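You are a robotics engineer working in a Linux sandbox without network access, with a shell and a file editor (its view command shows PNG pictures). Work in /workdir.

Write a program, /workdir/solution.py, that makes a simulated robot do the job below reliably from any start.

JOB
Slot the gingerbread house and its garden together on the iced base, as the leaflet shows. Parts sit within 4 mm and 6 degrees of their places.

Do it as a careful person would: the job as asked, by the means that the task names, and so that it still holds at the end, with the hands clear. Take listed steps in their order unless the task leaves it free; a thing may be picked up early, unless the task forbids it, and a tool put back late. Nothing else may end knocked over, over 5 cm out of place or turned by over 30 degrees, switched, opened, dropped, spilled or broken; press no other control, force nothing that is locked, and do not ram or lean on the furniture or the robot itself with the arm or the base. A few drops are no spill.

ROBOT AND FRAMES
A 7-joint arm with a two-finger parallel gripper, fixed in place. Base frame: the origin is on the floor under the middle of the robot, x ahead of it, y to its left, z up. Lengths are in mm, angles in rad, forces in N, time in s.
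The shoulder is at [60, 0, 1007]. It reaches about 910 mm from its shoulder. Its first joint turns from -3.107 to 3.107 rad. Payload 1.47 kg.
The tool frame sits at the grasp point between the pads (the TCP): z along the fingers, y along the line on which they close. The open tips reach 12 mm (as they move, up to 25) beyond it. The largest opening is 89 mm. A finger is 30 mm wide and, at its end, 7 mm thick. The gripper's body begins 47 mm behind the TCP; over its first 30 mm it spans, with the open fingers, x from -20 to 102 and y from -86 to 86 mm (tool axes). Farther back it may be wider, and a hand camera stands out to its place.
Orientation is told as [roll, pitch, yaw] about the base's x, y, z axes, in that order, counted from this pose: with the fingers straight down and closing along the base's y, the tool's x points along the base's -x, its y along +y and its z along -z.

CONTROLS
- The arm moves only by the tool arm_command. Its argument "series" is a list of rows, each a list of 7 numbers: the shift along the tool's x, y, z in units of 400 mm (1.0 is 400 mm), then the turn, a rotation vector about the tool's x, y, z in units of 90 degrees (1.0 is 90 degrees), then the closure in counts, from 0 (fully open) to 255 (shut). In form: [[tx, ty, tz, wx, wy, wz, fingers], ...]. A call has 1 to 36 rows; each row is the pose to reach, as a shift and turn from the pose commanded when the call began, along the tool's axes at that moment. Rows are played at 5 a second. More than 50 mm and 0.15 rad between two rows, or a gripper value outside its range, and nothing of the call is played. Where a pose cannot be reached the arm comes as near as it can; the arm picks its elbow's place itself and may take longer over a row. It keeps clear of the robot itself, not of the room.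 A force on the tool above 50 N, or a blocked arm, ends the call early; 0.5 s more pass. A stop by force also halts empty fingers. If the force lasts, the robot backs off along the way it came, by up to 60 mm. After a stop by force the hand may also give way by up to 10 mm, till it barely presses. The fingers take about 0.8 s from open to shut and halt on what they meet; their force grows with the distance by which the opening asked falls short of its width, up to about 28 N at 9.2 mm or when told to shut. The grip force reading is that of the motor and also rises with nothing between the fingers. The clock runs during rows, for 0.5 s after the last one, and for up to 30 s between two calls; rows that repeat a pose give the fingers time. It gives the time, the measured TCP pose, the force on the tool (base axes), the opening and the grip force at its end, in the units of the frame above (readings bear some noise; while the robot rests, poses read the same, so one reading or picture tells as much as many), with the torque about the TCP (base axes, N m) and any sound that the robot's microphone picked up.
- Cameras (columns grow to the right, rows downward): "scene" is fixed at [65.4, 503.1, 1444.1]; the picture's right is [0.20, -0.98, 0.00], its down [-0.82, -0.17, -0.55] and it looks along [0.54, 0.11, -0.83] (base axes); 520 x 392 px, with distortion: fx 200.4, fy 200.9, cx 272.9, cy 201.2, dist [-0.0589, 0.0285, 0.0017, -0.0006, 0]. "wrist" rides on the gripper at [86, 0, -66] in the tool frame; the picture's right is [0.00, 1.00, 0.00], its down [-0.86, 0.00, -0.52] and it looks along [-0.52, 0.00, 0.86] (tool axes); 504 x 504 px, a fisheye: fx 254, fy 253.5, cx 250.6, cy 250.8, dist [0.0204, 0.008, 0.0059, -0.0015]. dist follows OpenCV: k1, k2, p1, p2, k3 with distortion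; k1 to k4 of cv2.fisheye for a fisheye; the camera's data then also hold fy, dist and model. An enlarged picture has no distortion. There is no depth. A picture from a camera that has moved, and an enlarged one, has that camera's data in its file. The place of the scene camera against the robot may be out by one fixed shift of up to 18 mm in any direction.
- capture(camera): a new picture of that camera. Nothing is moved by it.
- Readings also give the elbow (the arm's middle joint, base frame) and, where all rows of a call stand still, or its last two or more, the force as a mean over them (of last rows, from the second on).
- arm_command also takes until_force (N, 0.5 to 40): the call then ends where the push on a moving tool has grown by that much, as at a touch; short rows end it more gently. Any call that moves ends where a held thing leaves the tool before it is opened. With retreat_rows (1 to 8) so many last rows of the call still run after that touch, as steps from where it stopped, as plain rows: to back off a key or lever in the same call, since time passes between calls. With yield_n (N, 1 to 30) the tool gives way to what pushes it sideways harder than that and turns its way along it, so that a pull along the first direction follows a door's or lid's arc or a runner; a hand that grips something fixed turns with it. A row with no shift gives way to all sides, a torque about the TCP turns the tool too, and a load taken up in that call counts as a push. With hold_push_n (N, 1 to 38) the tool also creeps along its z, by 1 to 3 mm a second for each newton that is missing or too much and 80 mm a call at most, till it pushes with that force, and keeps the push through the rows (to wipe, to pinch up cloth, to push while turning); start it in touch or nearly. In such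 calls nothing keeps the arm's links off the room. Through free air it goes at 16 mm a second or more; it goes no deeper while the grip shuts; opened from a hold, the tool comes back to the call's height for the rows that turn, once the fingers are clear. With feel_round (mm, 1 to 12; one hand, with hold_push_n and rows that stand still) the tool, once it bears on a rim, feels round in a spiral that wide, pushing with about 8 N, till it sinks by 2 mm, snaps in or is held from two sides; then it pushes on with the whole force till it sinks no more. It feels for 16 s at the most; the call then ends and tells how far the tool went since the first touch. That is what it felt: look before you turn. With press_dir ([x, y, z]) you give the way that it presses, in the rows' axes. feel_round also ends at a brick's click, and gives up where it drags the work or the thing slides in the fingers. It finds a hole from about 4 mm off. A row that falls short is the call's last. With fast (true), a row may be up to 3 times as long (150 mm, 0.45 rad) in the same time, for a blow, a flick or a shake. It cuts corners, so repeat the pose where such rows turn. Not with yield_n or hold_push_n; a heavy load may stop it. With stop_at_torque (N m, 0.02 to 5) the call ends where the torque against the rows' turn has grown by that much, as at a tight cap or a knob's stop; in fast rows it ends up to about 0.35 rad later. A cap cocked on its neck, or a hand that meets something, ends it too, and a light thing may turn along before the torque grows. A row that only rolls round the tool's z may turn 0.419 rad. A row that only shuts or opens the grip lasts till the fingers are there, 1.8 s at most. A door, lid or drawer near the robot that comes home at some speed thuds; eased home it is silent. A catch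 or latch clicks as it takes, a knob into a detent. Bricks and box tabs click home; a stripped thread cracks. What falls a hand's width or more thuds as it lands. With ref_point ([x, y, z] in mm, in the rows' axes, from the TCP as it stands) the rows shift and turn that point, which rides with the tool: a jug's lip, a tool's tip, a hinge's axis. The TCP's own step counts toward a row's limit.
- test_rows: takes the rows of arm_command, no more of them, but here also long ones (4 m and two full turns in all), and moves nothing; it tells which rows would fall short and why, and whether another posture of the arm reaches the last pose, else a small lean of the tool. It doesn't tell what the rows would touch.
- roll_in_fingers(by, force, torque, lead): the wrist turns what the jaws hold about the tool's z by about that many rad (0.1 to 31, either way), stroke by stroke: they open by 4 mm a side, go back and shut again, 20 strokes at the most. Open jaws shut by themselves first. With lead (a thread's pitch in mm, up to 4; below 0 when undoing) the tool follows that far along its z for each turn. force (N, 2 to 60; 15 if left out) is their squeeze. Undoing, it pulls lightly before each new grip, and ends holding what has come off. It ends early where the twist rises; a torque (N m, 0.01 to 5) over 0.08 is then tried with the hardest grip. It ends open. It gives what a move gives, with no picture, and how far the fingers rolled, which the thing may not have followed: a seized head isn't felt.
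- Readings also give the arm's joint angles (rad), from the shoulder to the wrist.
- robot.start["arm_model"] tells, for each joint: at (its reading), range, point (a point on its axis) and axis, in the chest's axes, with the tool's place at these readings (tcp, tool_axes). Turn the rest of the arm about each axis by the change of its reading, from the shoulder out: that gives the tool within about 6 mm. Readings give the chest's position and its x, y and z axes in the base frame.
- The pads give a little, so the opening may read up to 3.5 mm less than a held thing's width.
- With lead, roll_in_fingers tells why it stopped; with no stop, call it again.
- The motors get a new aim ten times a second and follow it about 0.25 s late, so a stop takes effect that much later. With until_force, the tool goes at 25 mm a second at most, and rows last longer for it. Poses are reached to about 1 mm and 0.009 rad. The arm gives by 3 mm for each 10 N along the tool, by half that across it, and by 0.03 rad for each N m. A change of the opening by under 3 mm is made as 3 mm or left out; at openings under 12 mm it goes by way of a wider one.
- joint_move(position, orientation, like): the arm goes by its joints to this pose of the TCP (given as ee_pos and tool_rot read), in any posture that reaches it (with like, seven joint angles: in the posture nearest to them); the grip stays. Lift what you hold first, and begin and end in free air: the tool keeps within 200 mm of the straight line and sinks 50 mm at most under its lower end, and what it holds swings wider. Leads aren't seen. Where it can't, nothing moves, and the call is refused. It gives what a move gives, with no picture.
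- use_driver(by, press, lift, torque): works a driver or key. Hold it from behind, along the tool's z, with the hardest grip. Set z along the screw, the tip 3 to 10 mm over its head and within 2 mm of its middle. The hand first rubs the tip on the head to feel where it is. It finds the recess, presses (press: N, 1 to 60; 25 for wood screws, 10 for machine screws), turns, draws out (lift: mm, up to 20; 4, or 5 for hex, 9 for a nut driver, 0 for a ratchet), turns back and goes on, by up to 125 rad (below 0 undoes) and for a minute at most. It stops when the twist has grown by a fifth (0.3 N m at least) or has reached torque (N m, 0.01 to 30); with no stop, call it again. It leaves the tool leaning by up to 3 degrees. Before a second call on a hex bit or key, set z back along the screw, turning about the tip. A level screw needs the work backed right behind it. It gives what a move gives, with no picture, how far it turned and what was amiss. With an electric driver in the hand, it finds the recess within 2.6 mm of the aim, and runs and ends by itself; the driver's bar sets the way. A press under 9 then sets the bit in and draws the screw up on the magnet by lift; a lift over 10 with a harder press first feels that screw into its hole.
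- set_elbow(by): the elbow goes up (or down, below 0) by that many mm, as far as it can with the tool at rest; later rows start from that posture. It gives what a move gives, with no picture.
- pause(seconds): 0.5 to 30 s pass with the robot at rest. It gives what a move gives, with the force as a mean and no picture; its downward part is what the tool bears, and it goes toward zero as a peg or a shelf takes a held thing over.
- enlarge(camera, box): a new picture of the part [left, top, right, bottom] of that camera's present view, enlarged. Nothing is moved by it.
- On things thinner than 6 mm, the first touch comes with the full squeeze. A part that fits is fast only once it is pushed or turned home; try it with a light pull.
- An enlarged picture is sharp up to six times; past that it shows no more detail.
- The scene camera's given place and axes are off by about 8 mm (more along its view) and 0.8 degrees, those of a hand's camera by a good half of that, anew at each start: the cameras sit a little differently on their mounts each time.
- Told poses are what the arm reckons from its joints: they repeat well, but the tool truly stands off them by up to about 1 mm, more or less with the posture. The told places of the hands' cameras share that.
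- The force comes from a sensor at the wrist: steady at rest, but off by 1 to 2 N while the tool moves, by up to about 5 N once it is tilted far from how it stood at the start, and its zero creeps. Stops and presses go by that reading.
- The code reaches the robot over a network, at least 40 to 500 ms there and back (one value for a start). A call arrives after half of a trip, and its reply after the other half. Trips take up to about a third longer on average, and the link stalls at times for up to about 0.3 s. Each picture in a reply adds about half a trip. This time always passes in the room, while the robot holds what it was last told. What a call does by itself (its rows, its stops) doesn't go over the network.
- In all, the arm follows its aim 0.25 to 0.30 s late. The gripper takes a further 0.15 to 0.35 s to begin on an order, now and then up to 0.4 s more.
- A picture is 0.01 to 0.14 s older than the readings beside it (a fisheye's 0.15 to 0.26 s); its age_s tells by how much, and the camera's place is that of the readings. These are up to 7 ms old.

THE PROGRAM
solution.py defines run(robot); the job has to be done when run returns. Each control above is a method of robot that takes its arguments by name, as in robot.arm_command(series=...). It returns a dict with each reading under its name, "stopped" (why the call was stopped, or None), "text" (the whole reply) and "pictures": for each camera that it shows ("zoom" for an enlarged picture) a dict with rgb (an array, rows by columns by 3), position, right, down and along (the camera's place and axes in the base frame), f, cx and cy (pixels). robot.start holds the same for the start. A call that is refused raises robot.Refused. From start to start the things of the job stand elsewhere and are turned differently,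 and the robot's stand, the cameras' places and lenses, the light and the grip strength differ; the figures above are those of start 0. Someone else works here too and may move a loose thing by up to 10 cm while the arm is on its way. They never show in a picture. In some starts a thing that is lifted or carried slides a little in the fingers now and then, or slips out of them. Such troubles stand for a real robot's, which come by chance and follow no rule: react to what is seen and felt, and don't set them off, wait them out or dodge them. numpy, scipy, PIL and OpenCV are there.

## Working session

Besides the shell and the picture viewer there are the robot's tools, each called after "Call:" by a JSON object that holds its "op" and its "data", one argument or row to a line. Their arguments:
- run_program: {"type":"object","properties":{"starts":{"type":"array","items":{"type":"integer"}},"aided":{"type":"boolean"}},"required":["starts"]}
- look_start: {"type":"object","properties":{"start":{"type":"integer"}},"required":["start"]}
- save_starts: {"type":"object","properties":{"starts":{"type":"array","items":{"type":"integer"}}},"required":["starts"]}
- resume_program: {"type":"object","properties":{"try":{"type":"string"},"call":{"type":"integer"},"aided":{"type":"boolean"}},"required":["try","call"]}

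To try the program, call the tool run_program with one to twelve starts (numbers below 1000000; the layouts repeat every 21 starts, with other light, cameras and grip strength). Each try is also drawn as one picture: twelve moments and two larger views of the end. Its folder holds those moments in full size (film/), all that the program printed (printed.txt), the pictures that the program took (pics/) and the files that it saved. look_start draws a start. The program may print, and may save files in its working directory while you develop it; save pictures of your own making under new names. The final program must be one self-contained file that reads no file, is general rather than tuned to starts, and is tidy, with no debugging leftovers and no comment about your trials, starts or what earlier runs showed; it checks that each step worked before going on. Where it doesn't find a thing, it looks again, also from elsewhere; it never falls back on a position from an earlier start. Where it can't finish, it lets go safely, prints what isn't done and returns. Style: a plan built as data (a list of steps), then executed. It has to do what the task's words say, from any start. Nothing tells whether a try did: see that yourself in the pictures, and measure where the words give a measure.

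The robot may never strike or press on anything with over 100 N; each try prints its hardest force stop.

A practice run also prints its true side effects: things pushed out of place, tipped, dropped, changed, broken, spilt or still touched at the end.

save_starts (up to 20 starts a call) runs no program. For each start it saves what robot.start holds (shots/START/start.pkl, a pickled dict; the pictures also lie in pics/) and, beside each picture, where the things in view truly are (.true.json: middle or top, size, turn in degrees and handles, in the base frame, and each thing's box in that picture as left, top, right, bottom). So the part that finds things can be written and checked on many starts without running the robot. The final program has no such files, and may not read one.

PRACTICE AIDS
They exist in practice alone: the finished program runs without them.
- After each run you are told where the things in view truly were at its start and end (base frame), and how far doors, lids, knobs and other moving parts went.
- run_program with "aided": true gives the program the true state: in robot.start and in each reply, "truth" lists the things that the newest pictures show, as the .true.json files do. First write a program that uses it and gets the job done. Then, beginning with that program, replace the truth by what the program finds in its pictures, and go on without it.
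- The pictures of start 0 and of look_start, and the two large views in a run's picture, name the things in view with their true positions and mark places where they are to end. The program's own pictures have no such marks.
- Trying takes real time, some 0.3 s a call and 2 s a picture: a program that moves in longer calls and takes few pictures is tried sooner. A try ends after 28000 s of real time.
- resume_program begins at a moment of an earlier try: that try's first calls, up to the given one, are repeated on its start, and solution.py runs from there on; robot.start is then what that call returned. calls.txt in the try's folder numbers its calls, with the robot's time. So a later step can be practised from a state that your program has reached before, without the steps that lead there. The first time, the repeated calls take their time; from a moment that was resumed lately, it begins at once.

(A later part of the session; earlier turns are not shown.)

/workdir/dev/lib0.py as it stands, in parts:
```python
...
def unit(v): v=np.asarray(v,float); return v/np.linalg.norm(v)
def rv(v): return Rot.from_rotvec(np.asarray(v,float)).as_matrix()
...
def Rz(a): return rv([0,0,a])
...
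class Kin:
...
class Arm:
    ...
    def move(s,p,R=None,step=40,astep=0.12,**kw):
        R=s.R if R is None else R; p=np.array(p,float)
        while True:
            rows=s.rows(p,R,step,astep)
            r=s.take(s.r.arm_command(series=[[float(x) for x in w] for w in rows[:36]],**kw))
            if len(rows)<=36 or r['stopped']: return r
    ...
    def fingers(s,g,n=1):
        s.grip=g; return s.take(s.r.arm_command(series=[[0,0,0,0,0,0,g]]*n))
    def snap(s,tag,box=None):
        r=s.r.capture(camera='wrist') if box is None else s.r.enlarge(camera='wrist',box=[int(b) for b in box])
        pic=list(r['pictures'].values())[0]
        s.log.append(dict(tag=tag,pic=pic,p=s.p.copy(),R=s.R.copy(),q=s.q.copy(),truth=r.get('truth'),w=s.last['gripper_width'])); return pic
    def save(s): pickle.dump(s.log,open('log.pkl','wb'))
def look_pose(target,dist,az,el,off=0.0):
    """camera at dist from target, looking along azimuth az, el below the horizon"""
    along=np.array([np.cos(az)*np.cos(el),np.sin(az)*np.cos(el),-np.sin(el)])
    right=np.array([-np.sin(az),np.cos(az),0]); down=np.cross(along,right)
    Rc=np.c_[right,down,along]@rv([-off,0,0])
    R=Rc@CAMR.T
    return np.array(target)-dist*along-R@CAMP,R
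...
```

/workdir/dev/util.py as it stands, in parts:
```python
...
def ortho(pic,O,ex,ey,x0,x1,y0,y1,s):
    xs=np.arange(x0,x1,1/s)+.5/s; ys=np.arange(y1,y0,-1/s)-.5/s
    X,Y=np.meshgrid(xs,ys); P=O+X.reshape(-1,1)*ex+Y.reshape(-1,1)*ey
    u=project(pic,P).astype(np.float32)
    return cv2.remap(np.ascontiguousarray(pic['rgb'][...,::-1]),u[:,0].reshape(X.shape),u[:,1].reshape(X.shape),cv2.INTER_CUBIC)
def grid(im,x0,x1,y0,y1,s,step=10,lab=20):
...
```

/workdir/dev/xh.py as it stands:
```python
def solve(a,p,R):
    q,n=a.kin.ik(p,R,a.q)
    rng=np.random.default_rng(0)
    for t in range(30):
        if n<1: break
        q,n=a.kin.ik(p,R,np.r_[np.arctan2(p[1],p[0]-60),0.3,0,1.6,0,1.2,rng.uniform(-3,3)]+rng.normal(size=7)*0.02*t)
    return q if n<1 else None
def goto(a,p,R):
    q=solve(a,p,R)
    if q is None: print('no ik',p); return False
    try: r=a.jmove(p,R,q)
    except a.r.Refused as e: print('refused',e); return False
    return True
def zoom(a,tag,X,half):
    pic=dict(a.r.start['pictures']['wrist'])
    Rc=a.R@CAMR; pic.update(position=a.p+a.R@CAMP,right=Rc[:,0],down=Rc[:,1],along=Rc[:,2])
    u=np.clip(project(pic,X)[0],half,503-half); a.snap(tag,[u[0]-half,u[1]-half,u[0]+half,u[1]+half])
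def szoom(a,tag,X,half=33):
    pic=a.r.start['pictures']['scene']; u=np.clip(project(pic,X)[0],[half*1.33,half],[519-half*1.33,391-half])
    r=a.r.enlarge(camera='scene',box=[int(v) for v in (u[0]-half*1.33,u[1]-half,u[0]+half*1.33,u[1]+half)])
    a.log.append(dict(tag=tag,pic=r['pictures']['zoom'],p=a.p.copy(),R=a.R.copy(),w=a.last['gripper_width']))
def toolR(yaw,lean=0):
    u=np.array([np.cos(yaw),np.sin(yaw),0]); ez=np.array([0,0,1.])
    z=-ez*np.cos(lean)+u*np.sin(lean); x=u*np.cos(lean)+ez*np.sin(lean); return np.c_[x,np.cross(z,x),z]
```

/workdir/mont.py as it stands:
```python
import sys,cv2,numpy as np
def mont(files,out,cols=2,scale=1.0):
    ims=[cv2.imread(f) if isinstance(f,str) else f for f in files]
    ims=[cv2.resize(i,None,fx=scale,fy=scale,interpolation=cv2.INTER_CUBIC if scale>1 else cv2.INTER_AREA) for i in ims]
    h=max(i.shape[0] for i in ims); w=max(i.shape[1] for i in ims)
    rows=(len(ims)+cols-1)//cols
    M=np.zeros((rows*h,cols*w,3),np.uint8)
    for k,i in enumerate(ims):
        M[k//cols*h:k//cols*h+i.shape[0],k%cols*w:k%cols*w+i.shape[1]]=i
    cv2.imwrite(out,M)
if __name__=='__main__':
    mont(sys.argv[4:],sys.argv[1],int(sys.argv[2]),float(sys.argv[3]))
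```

View /workdir/v/a.png

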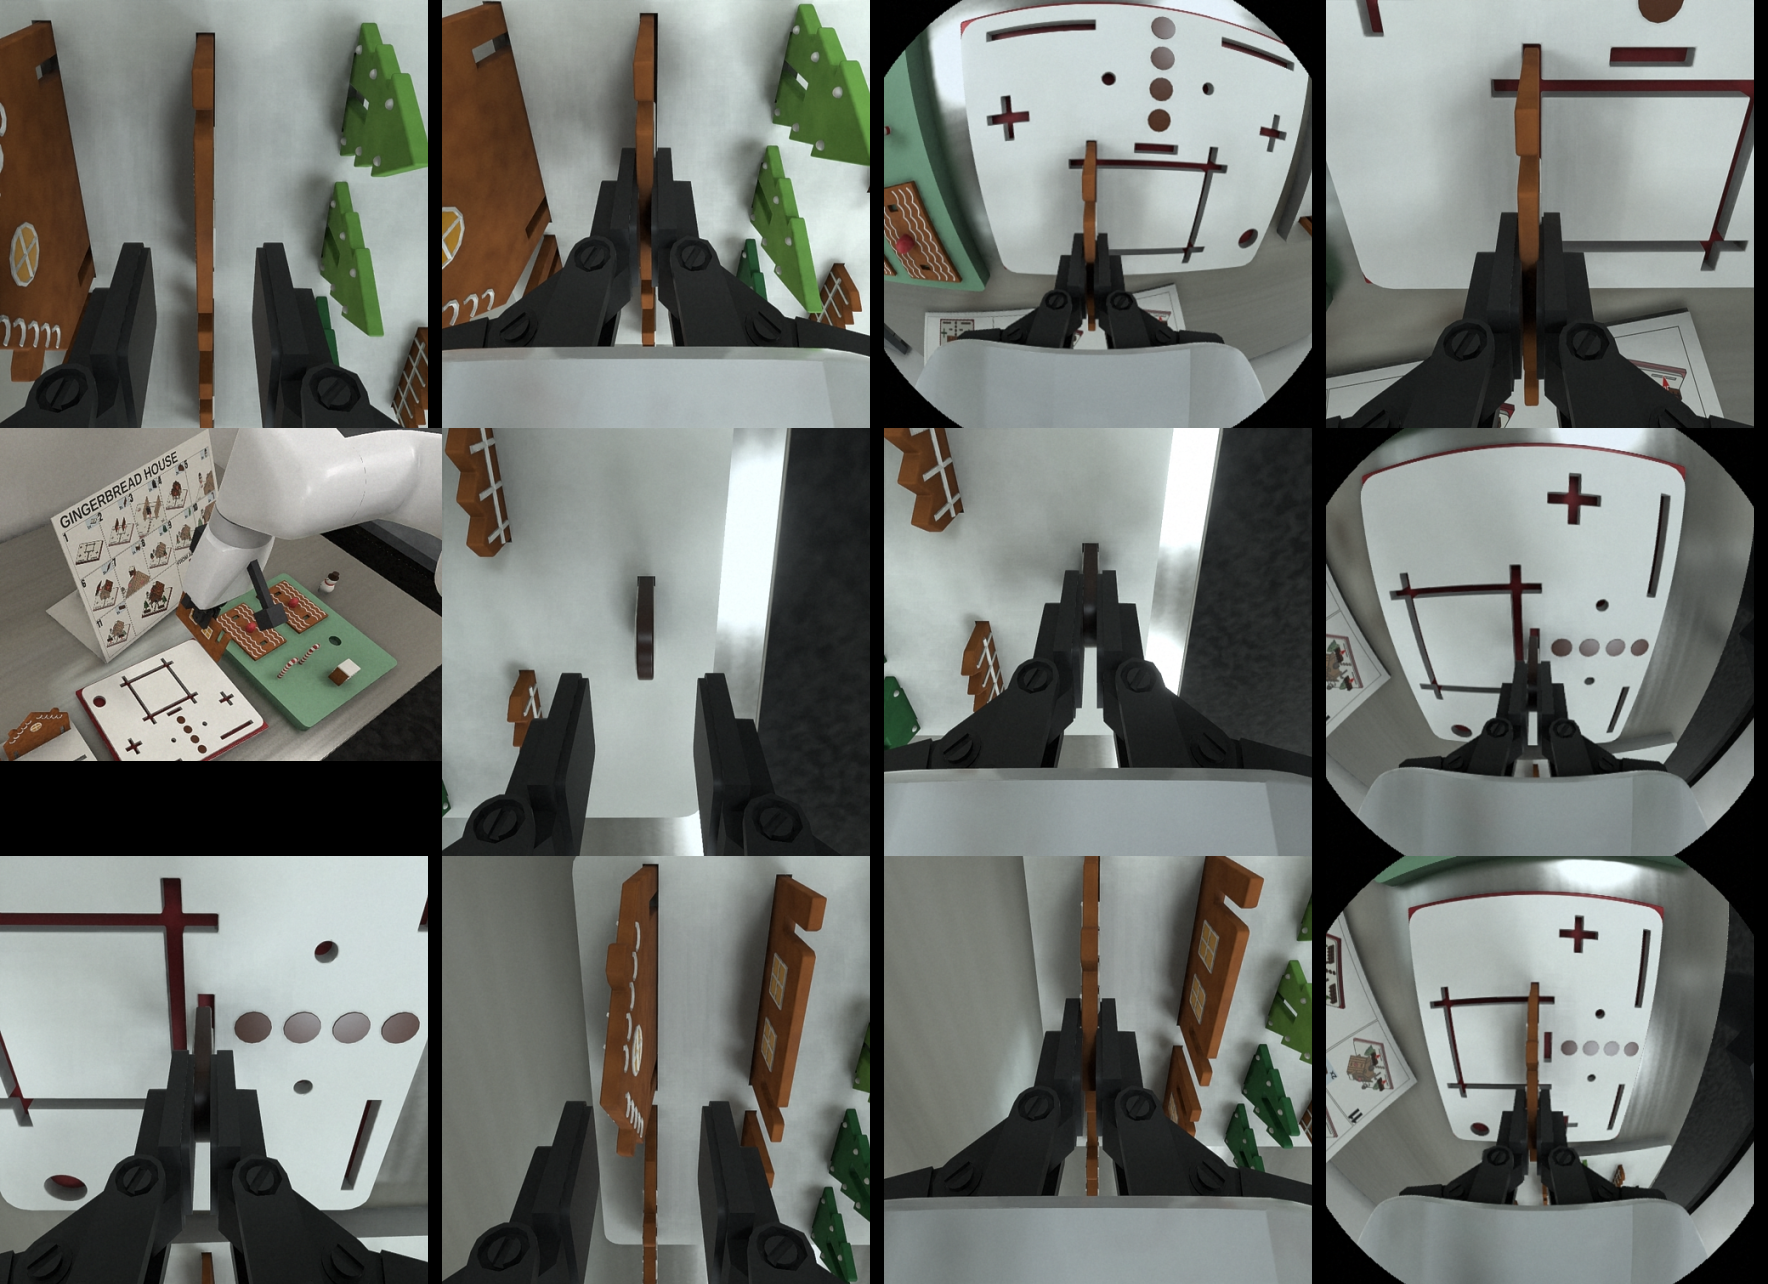

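View /workdir/v/b.png

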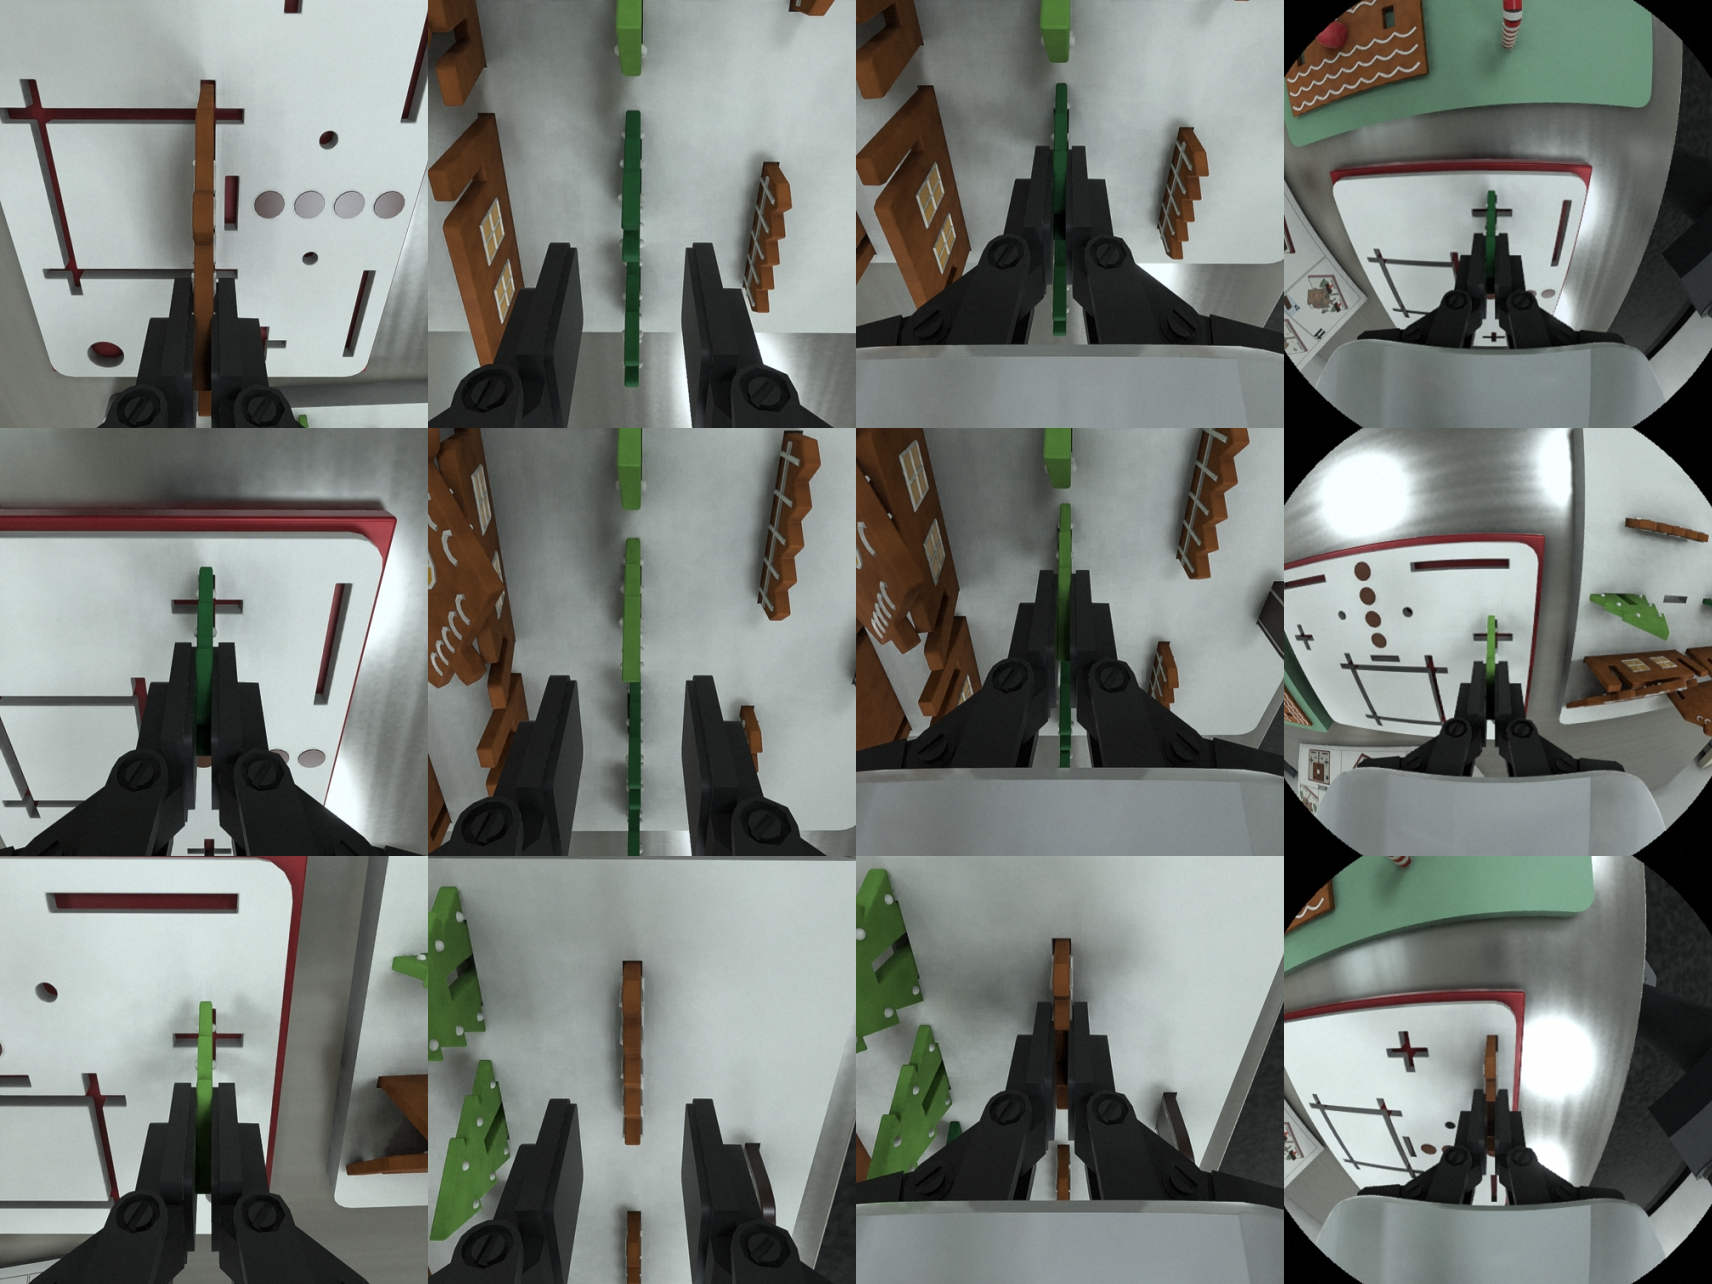

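```bash
cd /workdir; ls runs/005_start0/film; sed -n '40,75p' runs/005_start0/calls.txt | tr '\n' ';'; python3 - <<'E'
import sys; sys.path.insert(0,'/workdir/dev')
from util import *
F=sorted(glob.glob('runs/005_start0/film/*.png')); ims=[cv2.imread(f) for f in F]; print(ims[0].shape)
mont([i[150:360,160:400] for i in ims],'v/a.png',4,1.7)
E
```

```text
00_0s.png
01_18s.png
02_28s.png
03_47s.png
04_65s.png
05_78s.png
06_97s.png
07_108s.png
08_129s.png
09_152s.png
10_170s.png
11_197s.png
40 65.8 s arm_command;41 67.4 s arm_command;42 68.9 s arm_command;43 70.5 s arm_command;44 72.7 s joint_move;45 73.7 s arm_command;46 75.1 s arm_command;47 75.4 s enlarge;48 78.2 s arm_command;49 79.9 s arm_command;50 80.2 s enlarge;51 82.9 s arm_command;52 84.7 s arm_command;53 87.0 s joint_move;54 88.6 s arm_command;55 89.6 s arm_command;56 89.9 s capture;57 90.4 s enlarge;58 92.3 s arm_command;59 94.9 s joint_move;60 97.3 s arm_command;61 98.4 s arm_command;62 100.1 s arm_command;63 102.5 s arm_command;64 104.1 s arm_command;65 105.8 s joint_move;66 106.8 s arm_command;67 108.0 s arm_command;68 108.3 s enlarge;69 111.1 s arm_command;70 112.9 s arm_command;71 113.2 s enlarge;72 115.1 s arm_command;73 116.7 s arm_command;74 119.3 s joint_move;75 121.8 s arm_command;(400, 640, 3)
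```

View /workdir/v/a.png

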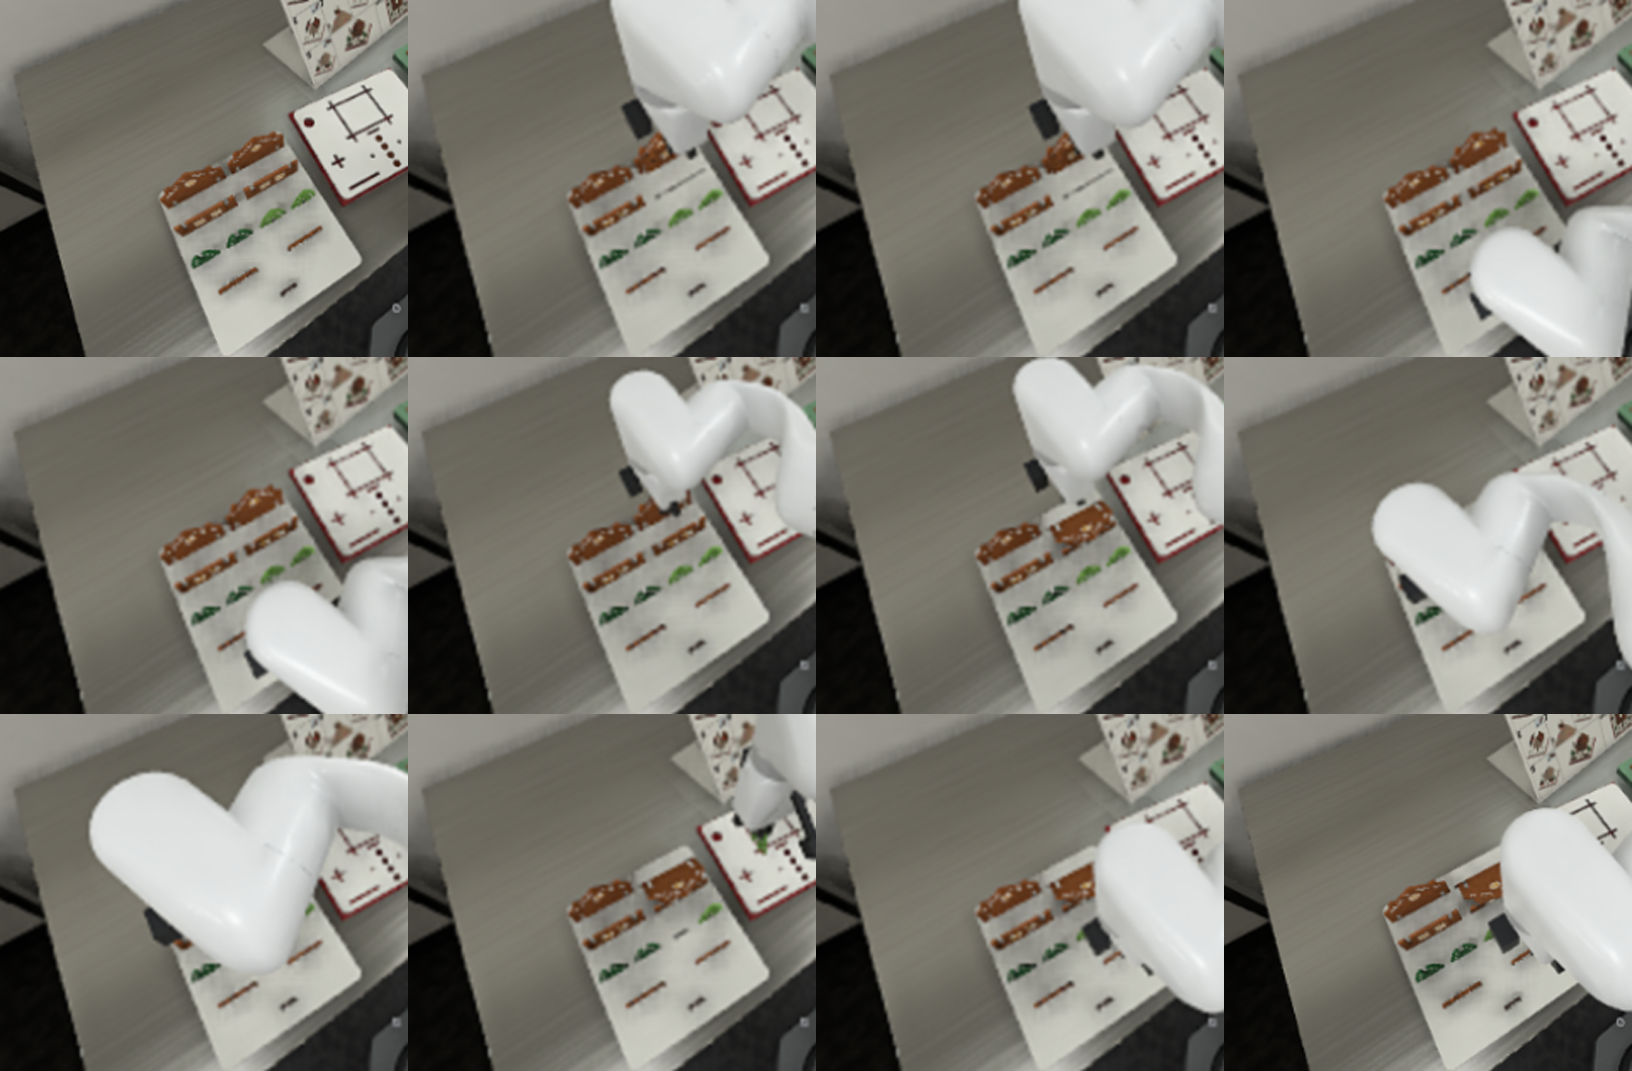

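```bash
cd /workdir; cat > dev/x4.py <<'E'
def run(robot):
    a=Arm(robot); a.grip=255; D=np.radians; ez=np.array([0,0,1.])
    st=pickle.load(open('/workdir/shots/0/start.pkl','rb')); a.kin=Kin(st)
    print(list(robot.start.keys()),robot.start['gripper_width'])
    O=np.array([270,668.5,761.]); Rr=Rz(D(-47)); g=O+Rr@[66,0,90]; R=toolR(D(-47))
    goto(a,g+150*ez,R); print(a.last['text'])
    for i in range(2): r=a.move(g+20*ez,R); print(r['text'])
E
cat dev/lib0.py dev/xh.py dev/x4.py > solution.py
```

```text
(no output)
```

Call:
{"op": "resume_program", "data": {
  "try": "005_start0",
  "call": 58
}}

```text
start 0: the program ran to its end; ended at 98 s after 3 calls; force stops 0; side effects: none; picture: runs/006_start0/film.png
truly, at the start (base frame, mm): iced house base middle [436.0, 403.0, 750.0], turned -50.0 degrees; gingerbread side wall middle [181.0, 676.0, 780.0], turned -47.0 degrees; gingerbread gable middle [225.0, 717.0, 803.0], turned -47.0 degrees; dark tree half middle [114.0, 660.0, 782.0], turned -47.0 degrees; light tree half middle [205.0, 562.0, 787.0], turned -47.0 degrees; gingerbread fence middle [93.0, 595.0, 767.0], turned -47.0 degrees; gingerbread roof panel middle [646.0, 259.0, 772.0], turned -46.0 degrees; candy cane middle [550.0, 196.0, 782.0], turned -46.0 degrees; gingerbread side wall middle [271.0, 580.0, 780.0], turned -47.0 degrees; gingerbread gable middle [314.0, 621.0, 803.0], turned -47.0 degrees; dark tree half middle [159.0, 612.0, 782.0], turned -47.0 degrees; light tree half middle [250.0, 514.0, 787.0], turned -47.0 degrees; gingerbread fence middle [183.0, 498.0, 767.0], turned -47.0 degrees; gingerbread roof panel middle [736.0, 167.0, 772.0], turned -46.0 degrees; candy cane middle [592.0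, 153.0, 782.0], turned -46.0 degrees; chocolate door middle [97.0, 509.0, 773.0], turned -47.0 degrees
truly, at the end (base frame, mm): iced house base middle [436.0, 403.0, 750.0], turned -50.0 degrees; gingerbread side wall middle [181.0, 676.0, 780.0], turned -47.0 degrees; gingerbread gable middle [225.0, 717.0, 803.0], turned -47.0 degrees; dark tree half middle [114.0, 661.0, 782.0], turned -47.0 degrees; light tree half middle [205.0, 562.0, 787.0], turned -47.0 degrees; gingerbread fence middle [93.0, 595.0, 767.0], turned -47.0 degrees; gingerbread roof panel middle [646.0, 259.0, 772.0], turned -46.0 degrees; gingerbread side wall middle [267.0, 577.0, 780.0], turned -47.0 degrees; gingerbread gable middle [295.0, 581.0, 794.0], turned -49.0 degrees; dark tree half middle [158.0, 612.0, 782.0], turned -47.0 degrees; light tree half middle [250.0, 514.0, 787.0], turned -47.0 degrees; gingerbread fence middle [183.0, 498.0, 767.0], turned -47.0 degrees; gingerbread roof panel middle [736.0, 167.0, 772.0], turned -46.0 degrees; chocolate door middle [97.0, 510.0, 773.0], turned -47.0 degrees; sugar snowman middle [818.0, 81.0, 769.0], turned -173.0 degrees; biscuit rack board middle [185.0, 591.0, 750.0], turned -47.0 degrees
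['stopped', 'text', 't', 'ee_pos', 'tool_rot', 'ft_force', 'ft_torque', 'gripper_width', 'grip_force', 'joint angles', 'elbow', "joints allow a turn about the tool's z of", 'chest position', 'chest axes', 'pictures', 'arm_model'] 5.3
t: 94.6
ee_pos: [317.2, 618.7, 1000.9]
tool_rot: [0.002, 0.005, 2.321]
ft_force: [-0.2, -0.5, 0.1]
ft_torque: [0.06, -0.03, -0.01]
gripper_width: 0.0
grip_force: 22.2
joint angles: [1.246, 0.853, -0.178, 0.695, 0.129, 1.604, 1.953]
elbow: [150.0, 239.0, 1160.7]
chest position: [-0.2, -0.0, 1006.9]
chest axes: [[1.0, 0.0001, 0.0], [-0.0001, 1.0, 0.0], [0.0, 0.0, 1.0]]
heard: thud
stopped: the held thing left the tool; the commanded pose is now the measured one
t: 97.0
ee_pos: [315.8, 620.6, 870.9]
tool_rot: [0.002, 0.005, 2.323]
ft_force: [-0.3, 0.0, -1.0]
ft_torque: [-0.02, -0.05, -0.01]
gripper_width: 0.0
grip_force: 22.6
joint angles: [1.283, 0.82, -0.171, 1.127, 0.129, 1.208, 1.939]
elbow: [139.0, 237.0, 1169.1]
joints allow a turn about the tool's z of: [1.222, -5.411]
chest position: [-0.2, -0.0, 1006.9]
chest axes: [[1.0, 0.0, 0.0], [0.0, 1.0, 0.0], [0.0, 0.0, 1.0]]
t: 98.0
ee_pos: [314.6, 620.7, 871.1]
tool_rot: [-0.004, -0.003, 2.323]
ft_force: [-0.4, -0.1, -0.1]
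ft_torque: [0.01, -0.05, -0.01]
gripper_width: 0.0
grip_force: 23.0
joint angles: [1.283, 0.808, -0.168, 1.148, 0.133, 1.192, 1.936]
elbow: [139.2, 235.0, 1171.9]
joints allow a turn about the tool's z of: [1.222, -5.411]
chest position: [-0.2, -0.0, 1006.9]
chest axes: [[1.0, 0.0, 0.0], [0.0, 1.0, 0.0], [0.0, 0.0, 1.0]]
```

```bash
cd /workdir; cat > dev/kin.py <<'E'
def rotations(v):
    """Rotation matrices of an array of rotation vectors."""
    v = np.asarray(v, float)
    return Rot.from_rotvec(v.reshape(-1, 3)).as_matrix().reshape(v.shape + (3,))


class Kinematics:
    """Forward and inverse kinematics of the arm, for many postures at once."""

    def __init__(self, start):
        model = start["arm_model"]
        chest = np.array(start["chest axes"]).T
        origin = np.array(start["chest position"])
        self.zero = np.array(model["at"])
        self.low, self.high = np.array(model["range"]).T
        self.points = np.array(model["point"]) @ chest.T + origin
        self.axes = np.array([unit(chest @ a) for a in model["axis"]])
        self.tcp = chest @ np.array(model["tcp"]) + origin
        self.tool = Rot.from_matrix(chest @ np.array(model["tool_axes"]).T).as_matrix()

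    def forward(self, q):
        q = np.atleast_2d(q)
        turns = rotations(self.axes * (q - self.zero)[..., None])
        R = np.tile(np.eye(3), (len(q), 1, 1))
        t = np.zeros((len(q), 3))
        points, axes = [], []
        for i in range(7):
            points.append(R @ self.points[i] + t)
            axes.append(R @ self.axes[i])
            R = R @ turns[:, i]
            t = points[-1] - R @ self.points[i]
        return R @ self.tcp + t, R @ self.tool, np.stack(points, 1), np.stack(axes, 1)

    def inverse(self, p, R, q, steps=40, margin=0.08):
        """Postures for the poses (p, R), found from the postures q, and by how much each misses."""
        q = np.array(np.atleast_2d(q), float)
        for _ in range(steps):
            tcp, tool, points, axes = self.forward(q)
            turn = Rot.from_matrix(R @ tool.transpose(0, 2, 1)).as_rotvec()
            error = np.concatenate([p - tcp, 200 * turn], 1)
            miss = np.linalg.norm(error, axis=1)
            if miss.max() < 0.1:
                break
            J = np.concatenate([np.cross(axes, tcp[:, None] - points), 200 * axes], 2)
            pinned = ((q <= self.low + margin) | (q >= self.high - margin)) & (_ % 4 > 0)
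            J = J * ~pinned[..., None]
            A = J.transpose(0, 2, 1) @ J + (20 + 5 * miss)[:, None, None] * np.eye(6)
            step = (J @ np.linalg.solve(A, error[..., None]))[..., 0]
            step *= np.minimum(1, 0.5 / (np.abs(step).max(1) + 1e-9))[:, None]
            q = np.clip(q + step, self.low + margin, self.high - margin)
        return q, miss
E
python3 - <<'E'
s=open('/workdir/dev/xh.py').read()
i=s.index('def goto')
s='''def solve(a,p,R):
    K=Kinematics(a.r.start); rng=np.random.default_rng(0); n=200
    S=np.c_[np.full(n,np.arctan2(p[1],p[0]-60)),np.full(n,.3),np.zeros(n),np.full(n,1.6),np.zeros(n),np.full(n,1.2),rng.uniform(-3,3,n)]+rng.normal(size=(n,7))*np.linspace(0,1,n)[:,None]
    S[0]=a.q
    q,m=K.inverse(p,R,S)
    if m[0]<.5: return q[0]
    c=abs(q-a.q).sum(1)+2*abs(q[:,2])+1e3*(m>.5)
    return q[c.argmin()] if c.min()<1e3 else None
'''+s[i:]
open('/workdir/dev/xh.py','w').write(s)
E
cat > dev/x5.py <<'E'
def side(a,P,face,spin=0):
    d=unit(P-a.r.start['pictures']['scene']['position']); z=unit(np.cross([0,0,1],d)); z=rv(d*spin)@z
    R=np.c_[np.cross(d,z),d,z] if face=='y' else np.c_[-d,np.cross(z,-d),z]
    if face=='y' and R[2,0]<0: R=R@Rz(np.pi)
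    return R
def run(robot):
    a=Arm(robot); D=np.radians; ez=np.array([0,0,1.])
    O=np.array([270,668.5,761.]); Rr=Rz(D(-47)); P=np.array([400,500,1120.])
    try:
      print(goto(a,P,side(a,P,'x')))
      for g in (0,120,190,255):
        r=a.fingers(g); print(g,r['gripper_width']); szoom(a,f'gx{g}',a.p-a.R[:,2]*40,55)
      szoom(a,'gxall',a.p-a.R[:,2]*100,100)
      print(goto(a,P,side(a,P,'y'))); szoom(a,'gy',a.p-a.R[:,2]*40+a.R[:,0]*30,55); szoom(a,'gyall',a.p-a.R[:,2]*100,100)
      for n,(x,y,z) in (('door',(0,-235,47)),('fence',(66,-180,36)),('dark',(-34,-120,58)),('light',(34,-120,62)),('gable',(66,0,95)),('wall',(66,-60,58))):
        g=O+Rr@[x,y,z]; R=toolR(D(-47)); a.fingers(200)
        goto(a,g+130*ez,R); a.move(g+30*ez,R); r=a.move(g,R,until_force=6); r=a.fingers(255); a.move(g+20*ez,R,step=5); a.move(g+150*ez,R)
        goto(a,P,side(a,P,'y')); print(n,a.last['gripper_width'],a.last['stopped']); szoom(a,n+'_side',a.p+a.R[:,2]*45,33)
        goto(a,g+150*ez,R); a.move(g+20*ez,R); r=a.move(g+20*ez,R); print(r['gripper_width']); r=a.move(g-2*ez,R,until_force=5); print(a.p-g,r['ft_force'])
        a.fingers(200); a.move(g+130*ez,R)
    finally: a.save()
E
cat dev/lib0.py dev/kin.py dev/xh.py dev/x5.py > solution.py
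```

```text
(no output)
```

Call:
{"op": "run_program", "data": {
  "starts": [0]
}}

```text
start 0: the program ran to its end; ended at 187 s after 103 calls; force stops 0; side effects: none; picture: runs/007_start0/film.png
truly, at the start (base frame, mm): iced house base middle [436.0, 403.0, 750.0], turned -50.0 degrees; gingerbread side wall middle [181.0, 676.0, 780.0], turned -47.0 degrees; gingerbread gable middle [225.0, 717.0, 803.0], turned -47.0 degrees; dark tree half middle [114.0, 660.0, 782.0], turned -47.0 degrees; light tree half middle [205.0, 562.0, 787.0], turned -47.0 degrees; gingerbread fence middle [93.0, 595.0, 767.0], turned -47.0 degrees; gingerbread roof panel middle [646.0, 259.0, 772.0], turned -46.0 degrees; candy cane middle [550.0, 196.0, 782.0], turned -46.0 degrees; gingerbread side wall middle [271.0, 580.0, 780.0], turned -47.0 degrees; gingerbread gable middle [314.0, 621.0, 803.0], turned -47.0 degrees; dark tree half middle [159.0, 612.0, 782.0], turned -47.0 degrees; light tree half middle [250.0, 514.0, 787.0], turned -47.0 degrees; gingerbread fence middle [183.0, 498.0, 767.0], turned -47.0 degrees; gingerbread roof panel middle [736.0, 167.0, 772.0], turned -46.0 degrees; candy cane middle [592.0, 153.0, 782.0], turned -46.0 degrees; chocolate door middle [97.0, 509.0, 773.0], turned -47.0 degrees
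truly, at the end (base frame, mm): iced house base middle [436.0, 403.0, 750.0], turned -50.0 degrees; gingerbread side wall middle [181.0, 676.0, 780.0], turned -47.0 degrees; gingerbread gable middle [225.0, 717.0, 803.0], turned -47.0 degrees; dark tree half middle [114.0, 660.0, 782.0], turned -47.0 degrees; light tree half middle [209.0, 556.0, 793.0], turned -47.0 degrees; gingerbread fence middle [93.0, 595.0, 767.0], turned -47.0 degrees; gingerbread roof panel middle [646.0, 259.0, 772.0], turned -46.0 degrees; candy cane middle [550.0, 196.0, 782.0], turned -46.0 degrees; gingerbread side wall middle [270.0, 580.0, 780.0], turned -47.0 degrees; gingerbread gable middle [377.0, 637.0, 757.0], turned 10.0 degrees; dark tree half middle [161.0, 608.0, 788.0], turned -47.0 degrees; light tree half middle [250.0, 514.0, 787.0], turned -47.0 degrees; gingerbread fence middle [183.0, 498.0, 767.0], turned -47.0 degrees; gingerbread roof panel middle [736.0, 167.0, 772.0], turned -46.0 degrees; candy cane middle [592.0, 153.0, 782.0], turned -46.0 degrees; chocolate door middle [133.0, 548.0, 763.0], turned 77.0 degrees
True
0 88.8
120 47.3
190 22.4
255 0.0
True
door 5.9 None
refused it found no way there; nothing moved
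5.9
[54.46811988 -1.73038539 59.8       ] [0.0, -0.3, -0.2]
fence 5.3 None
5.3
[-0.06822547  0.12904912  0.6       ] [-0.4, -0.2, -0.2]
dark 4.8 None
4.8
[0.15038844 0.17377735 9.8       ] [-0.5, -0.4, 0.3]
light 4.8 None
4.8
[-0.12550005 -0.19417094  9.5       ] [-0.5, -0.1, 0.2]
gable 5.3 None
refused it found no way there; nothing moved
5.3
[ 52.88810824 -75.73065569 172.        ] [-0.4, -0.7, -1.1]
wall 5.3 None
5.3
[0.26933033 0.28924591 0.5       ] [0.0, 0.3, 2.2]
```

```bash
cd /workdir; R=$(ls -d runs/* | tail -1); python3 - <<E
import sys; sys.path.insert(0,'/workdir/dev')
from util import *
L=pickle.load(open('$R/log.pkl','rb'))
ims=[]
for l in L:
    R=l['R']; t=l['tag']
    if t.startswith('gx'): b=(-110,110,-170,50) if t!='gxall' else (-170,170,-290,50); ims.append(grid(ortho(l['pic'],l['p'],R[:,1],R[:,2],*b,480/(b[1]-b[0])),*b,480/(b[1]-b[0]),10,20))
    if t.startswith('gy'): b=(-70,150,-170,50) if t!='gyall' else (-170,170,-290,50); ims.append(grid(ortho(l['pic'],l['p'],R[:,0],R[:,2],*b,480/(b[1]-b[0])),*b,480/(b[1]-b[0]),10,20))
mont(ims,'v/a.png',4)
b=(-70,70,-15,125)
mont([grid(ortho(l['pic'],l['p'],l['R'][:,0],l['R'][:,2],*b,4),*b,4,10,20) for l in L if 'side' in l['tag']],'v/b.png',3)
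E
```

```text
(no output)
```

View /workdir/v/a.png

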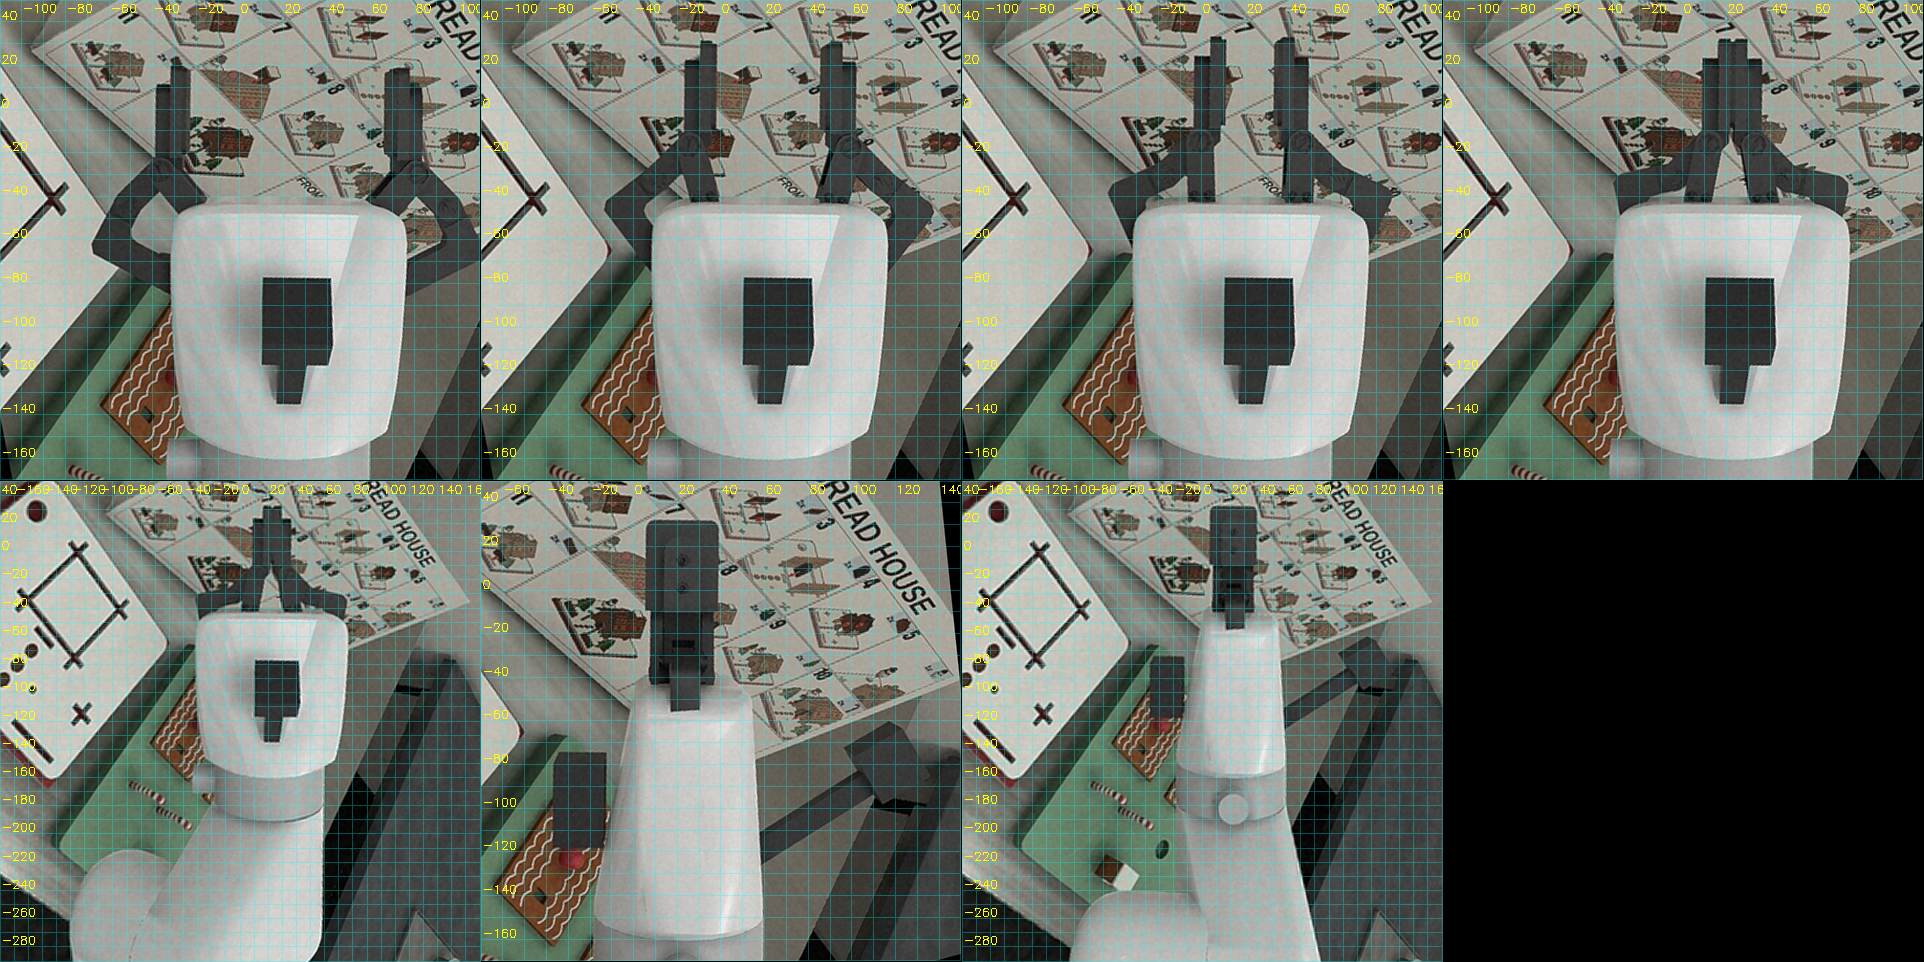

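View /workdir/v/b.png

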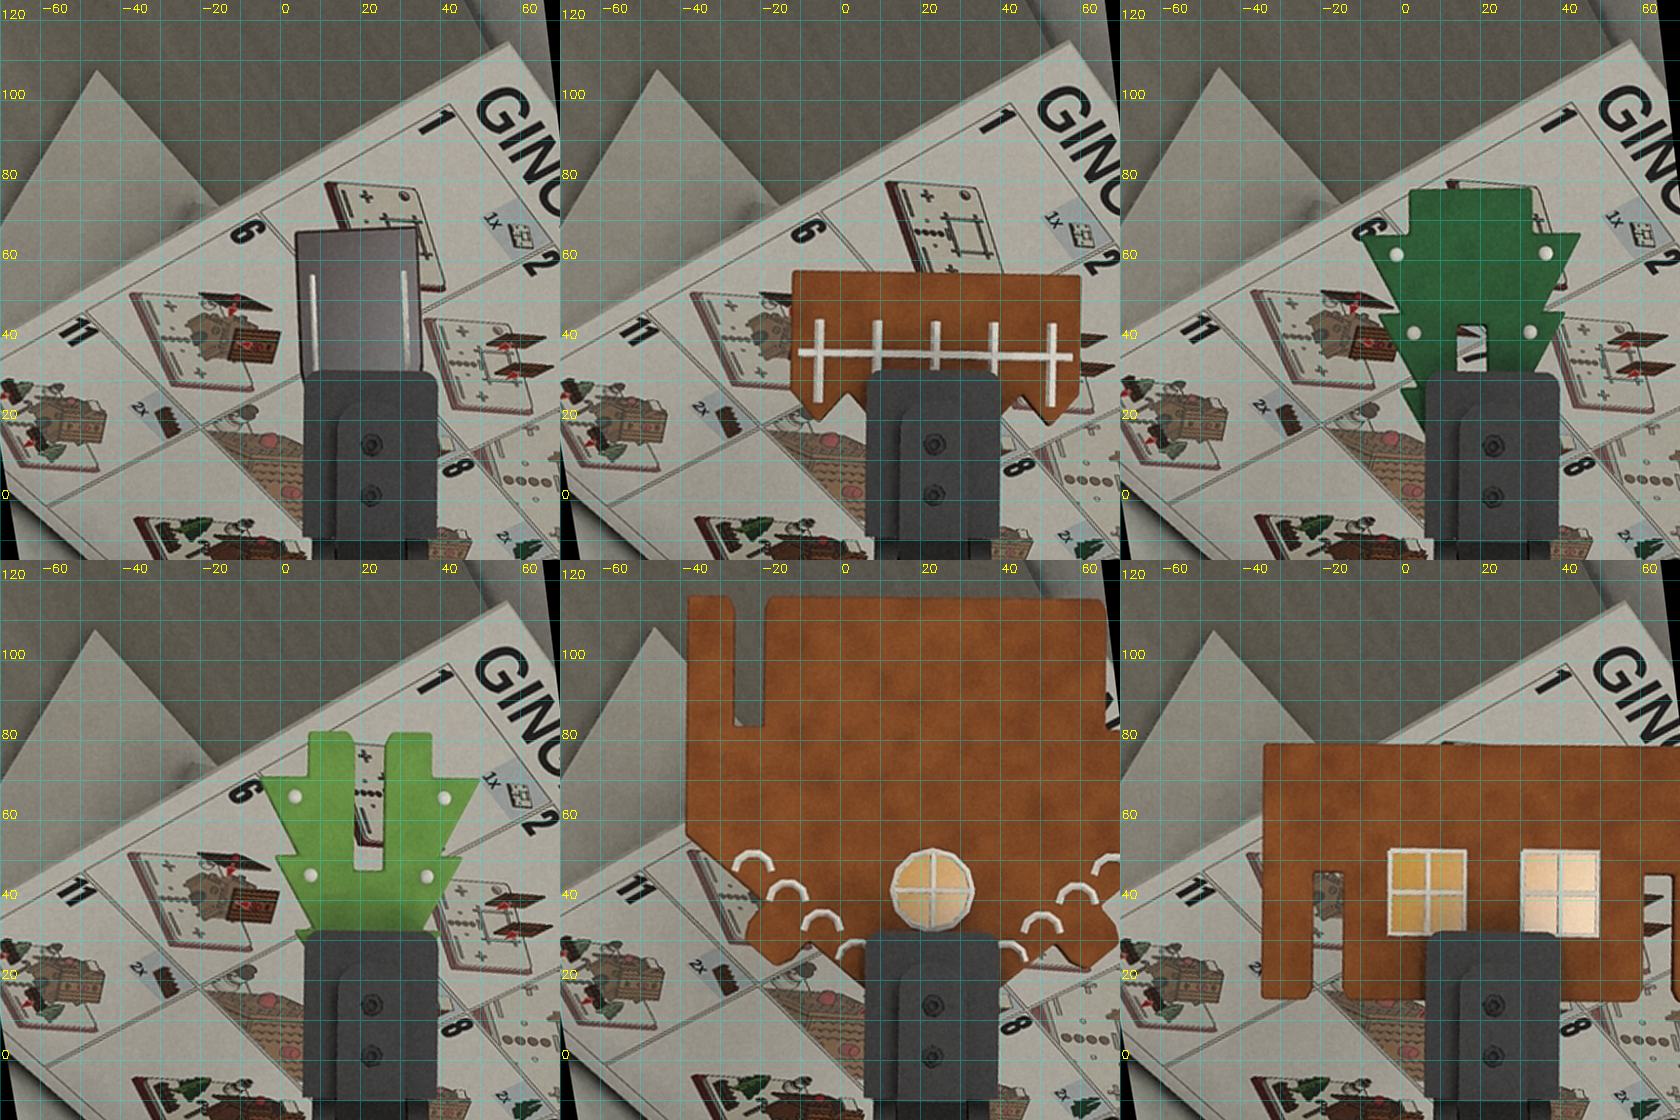

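```bash
cd /workdir; cat > dev/x6.py <<'E'
def run(robot):
    a=Arm(robot); D=np.radians; ez=np.array([0,0,1.])
    O=np.array([691,213,761.]); Rr=Rz(D(-46))
    try:
      def view(tag,X,az,el,dist,half,off=8):
        if goto(a,*look_pose(np.array(X,float),dist,D(az),D(el),off=D(off))):
            a.r.pause(seconds=.5); zoom(a,tag,X,half)
      for az,el in ((-46,75),(44,60),(-20,45)): view('roof',O+Rr@[-64,0,5],az,el,230,85)
      for az,el in ((44,30),(-46,45),(0,75)): view('chim',O+Rr@[10,-170,20],az,el,230,42)
      view('cane',O+Rr@[-56,-113,25],44,30,230,55)
      for az,el in ((7,35),(-40,32),(40,40),(7,60)): view('snow',[818,81,769],az,el,230,42)
      view('tray',O+Rr@[0,-70,0],0,70,330,170); view('rack',[185,591,760],60,70,330,170)
      view('leafside',[620,620,880],0,25,380,170)
      if goto(a,*look_pose(np.array([65,503,1444.]),500,D(150),D(-40))): a.snap('up')
    finally: a.save()
E
cat dev/lib0.py dev/kin.py dev/xh.py dev/x6.py > solution.py
```

```text
(no output)
```

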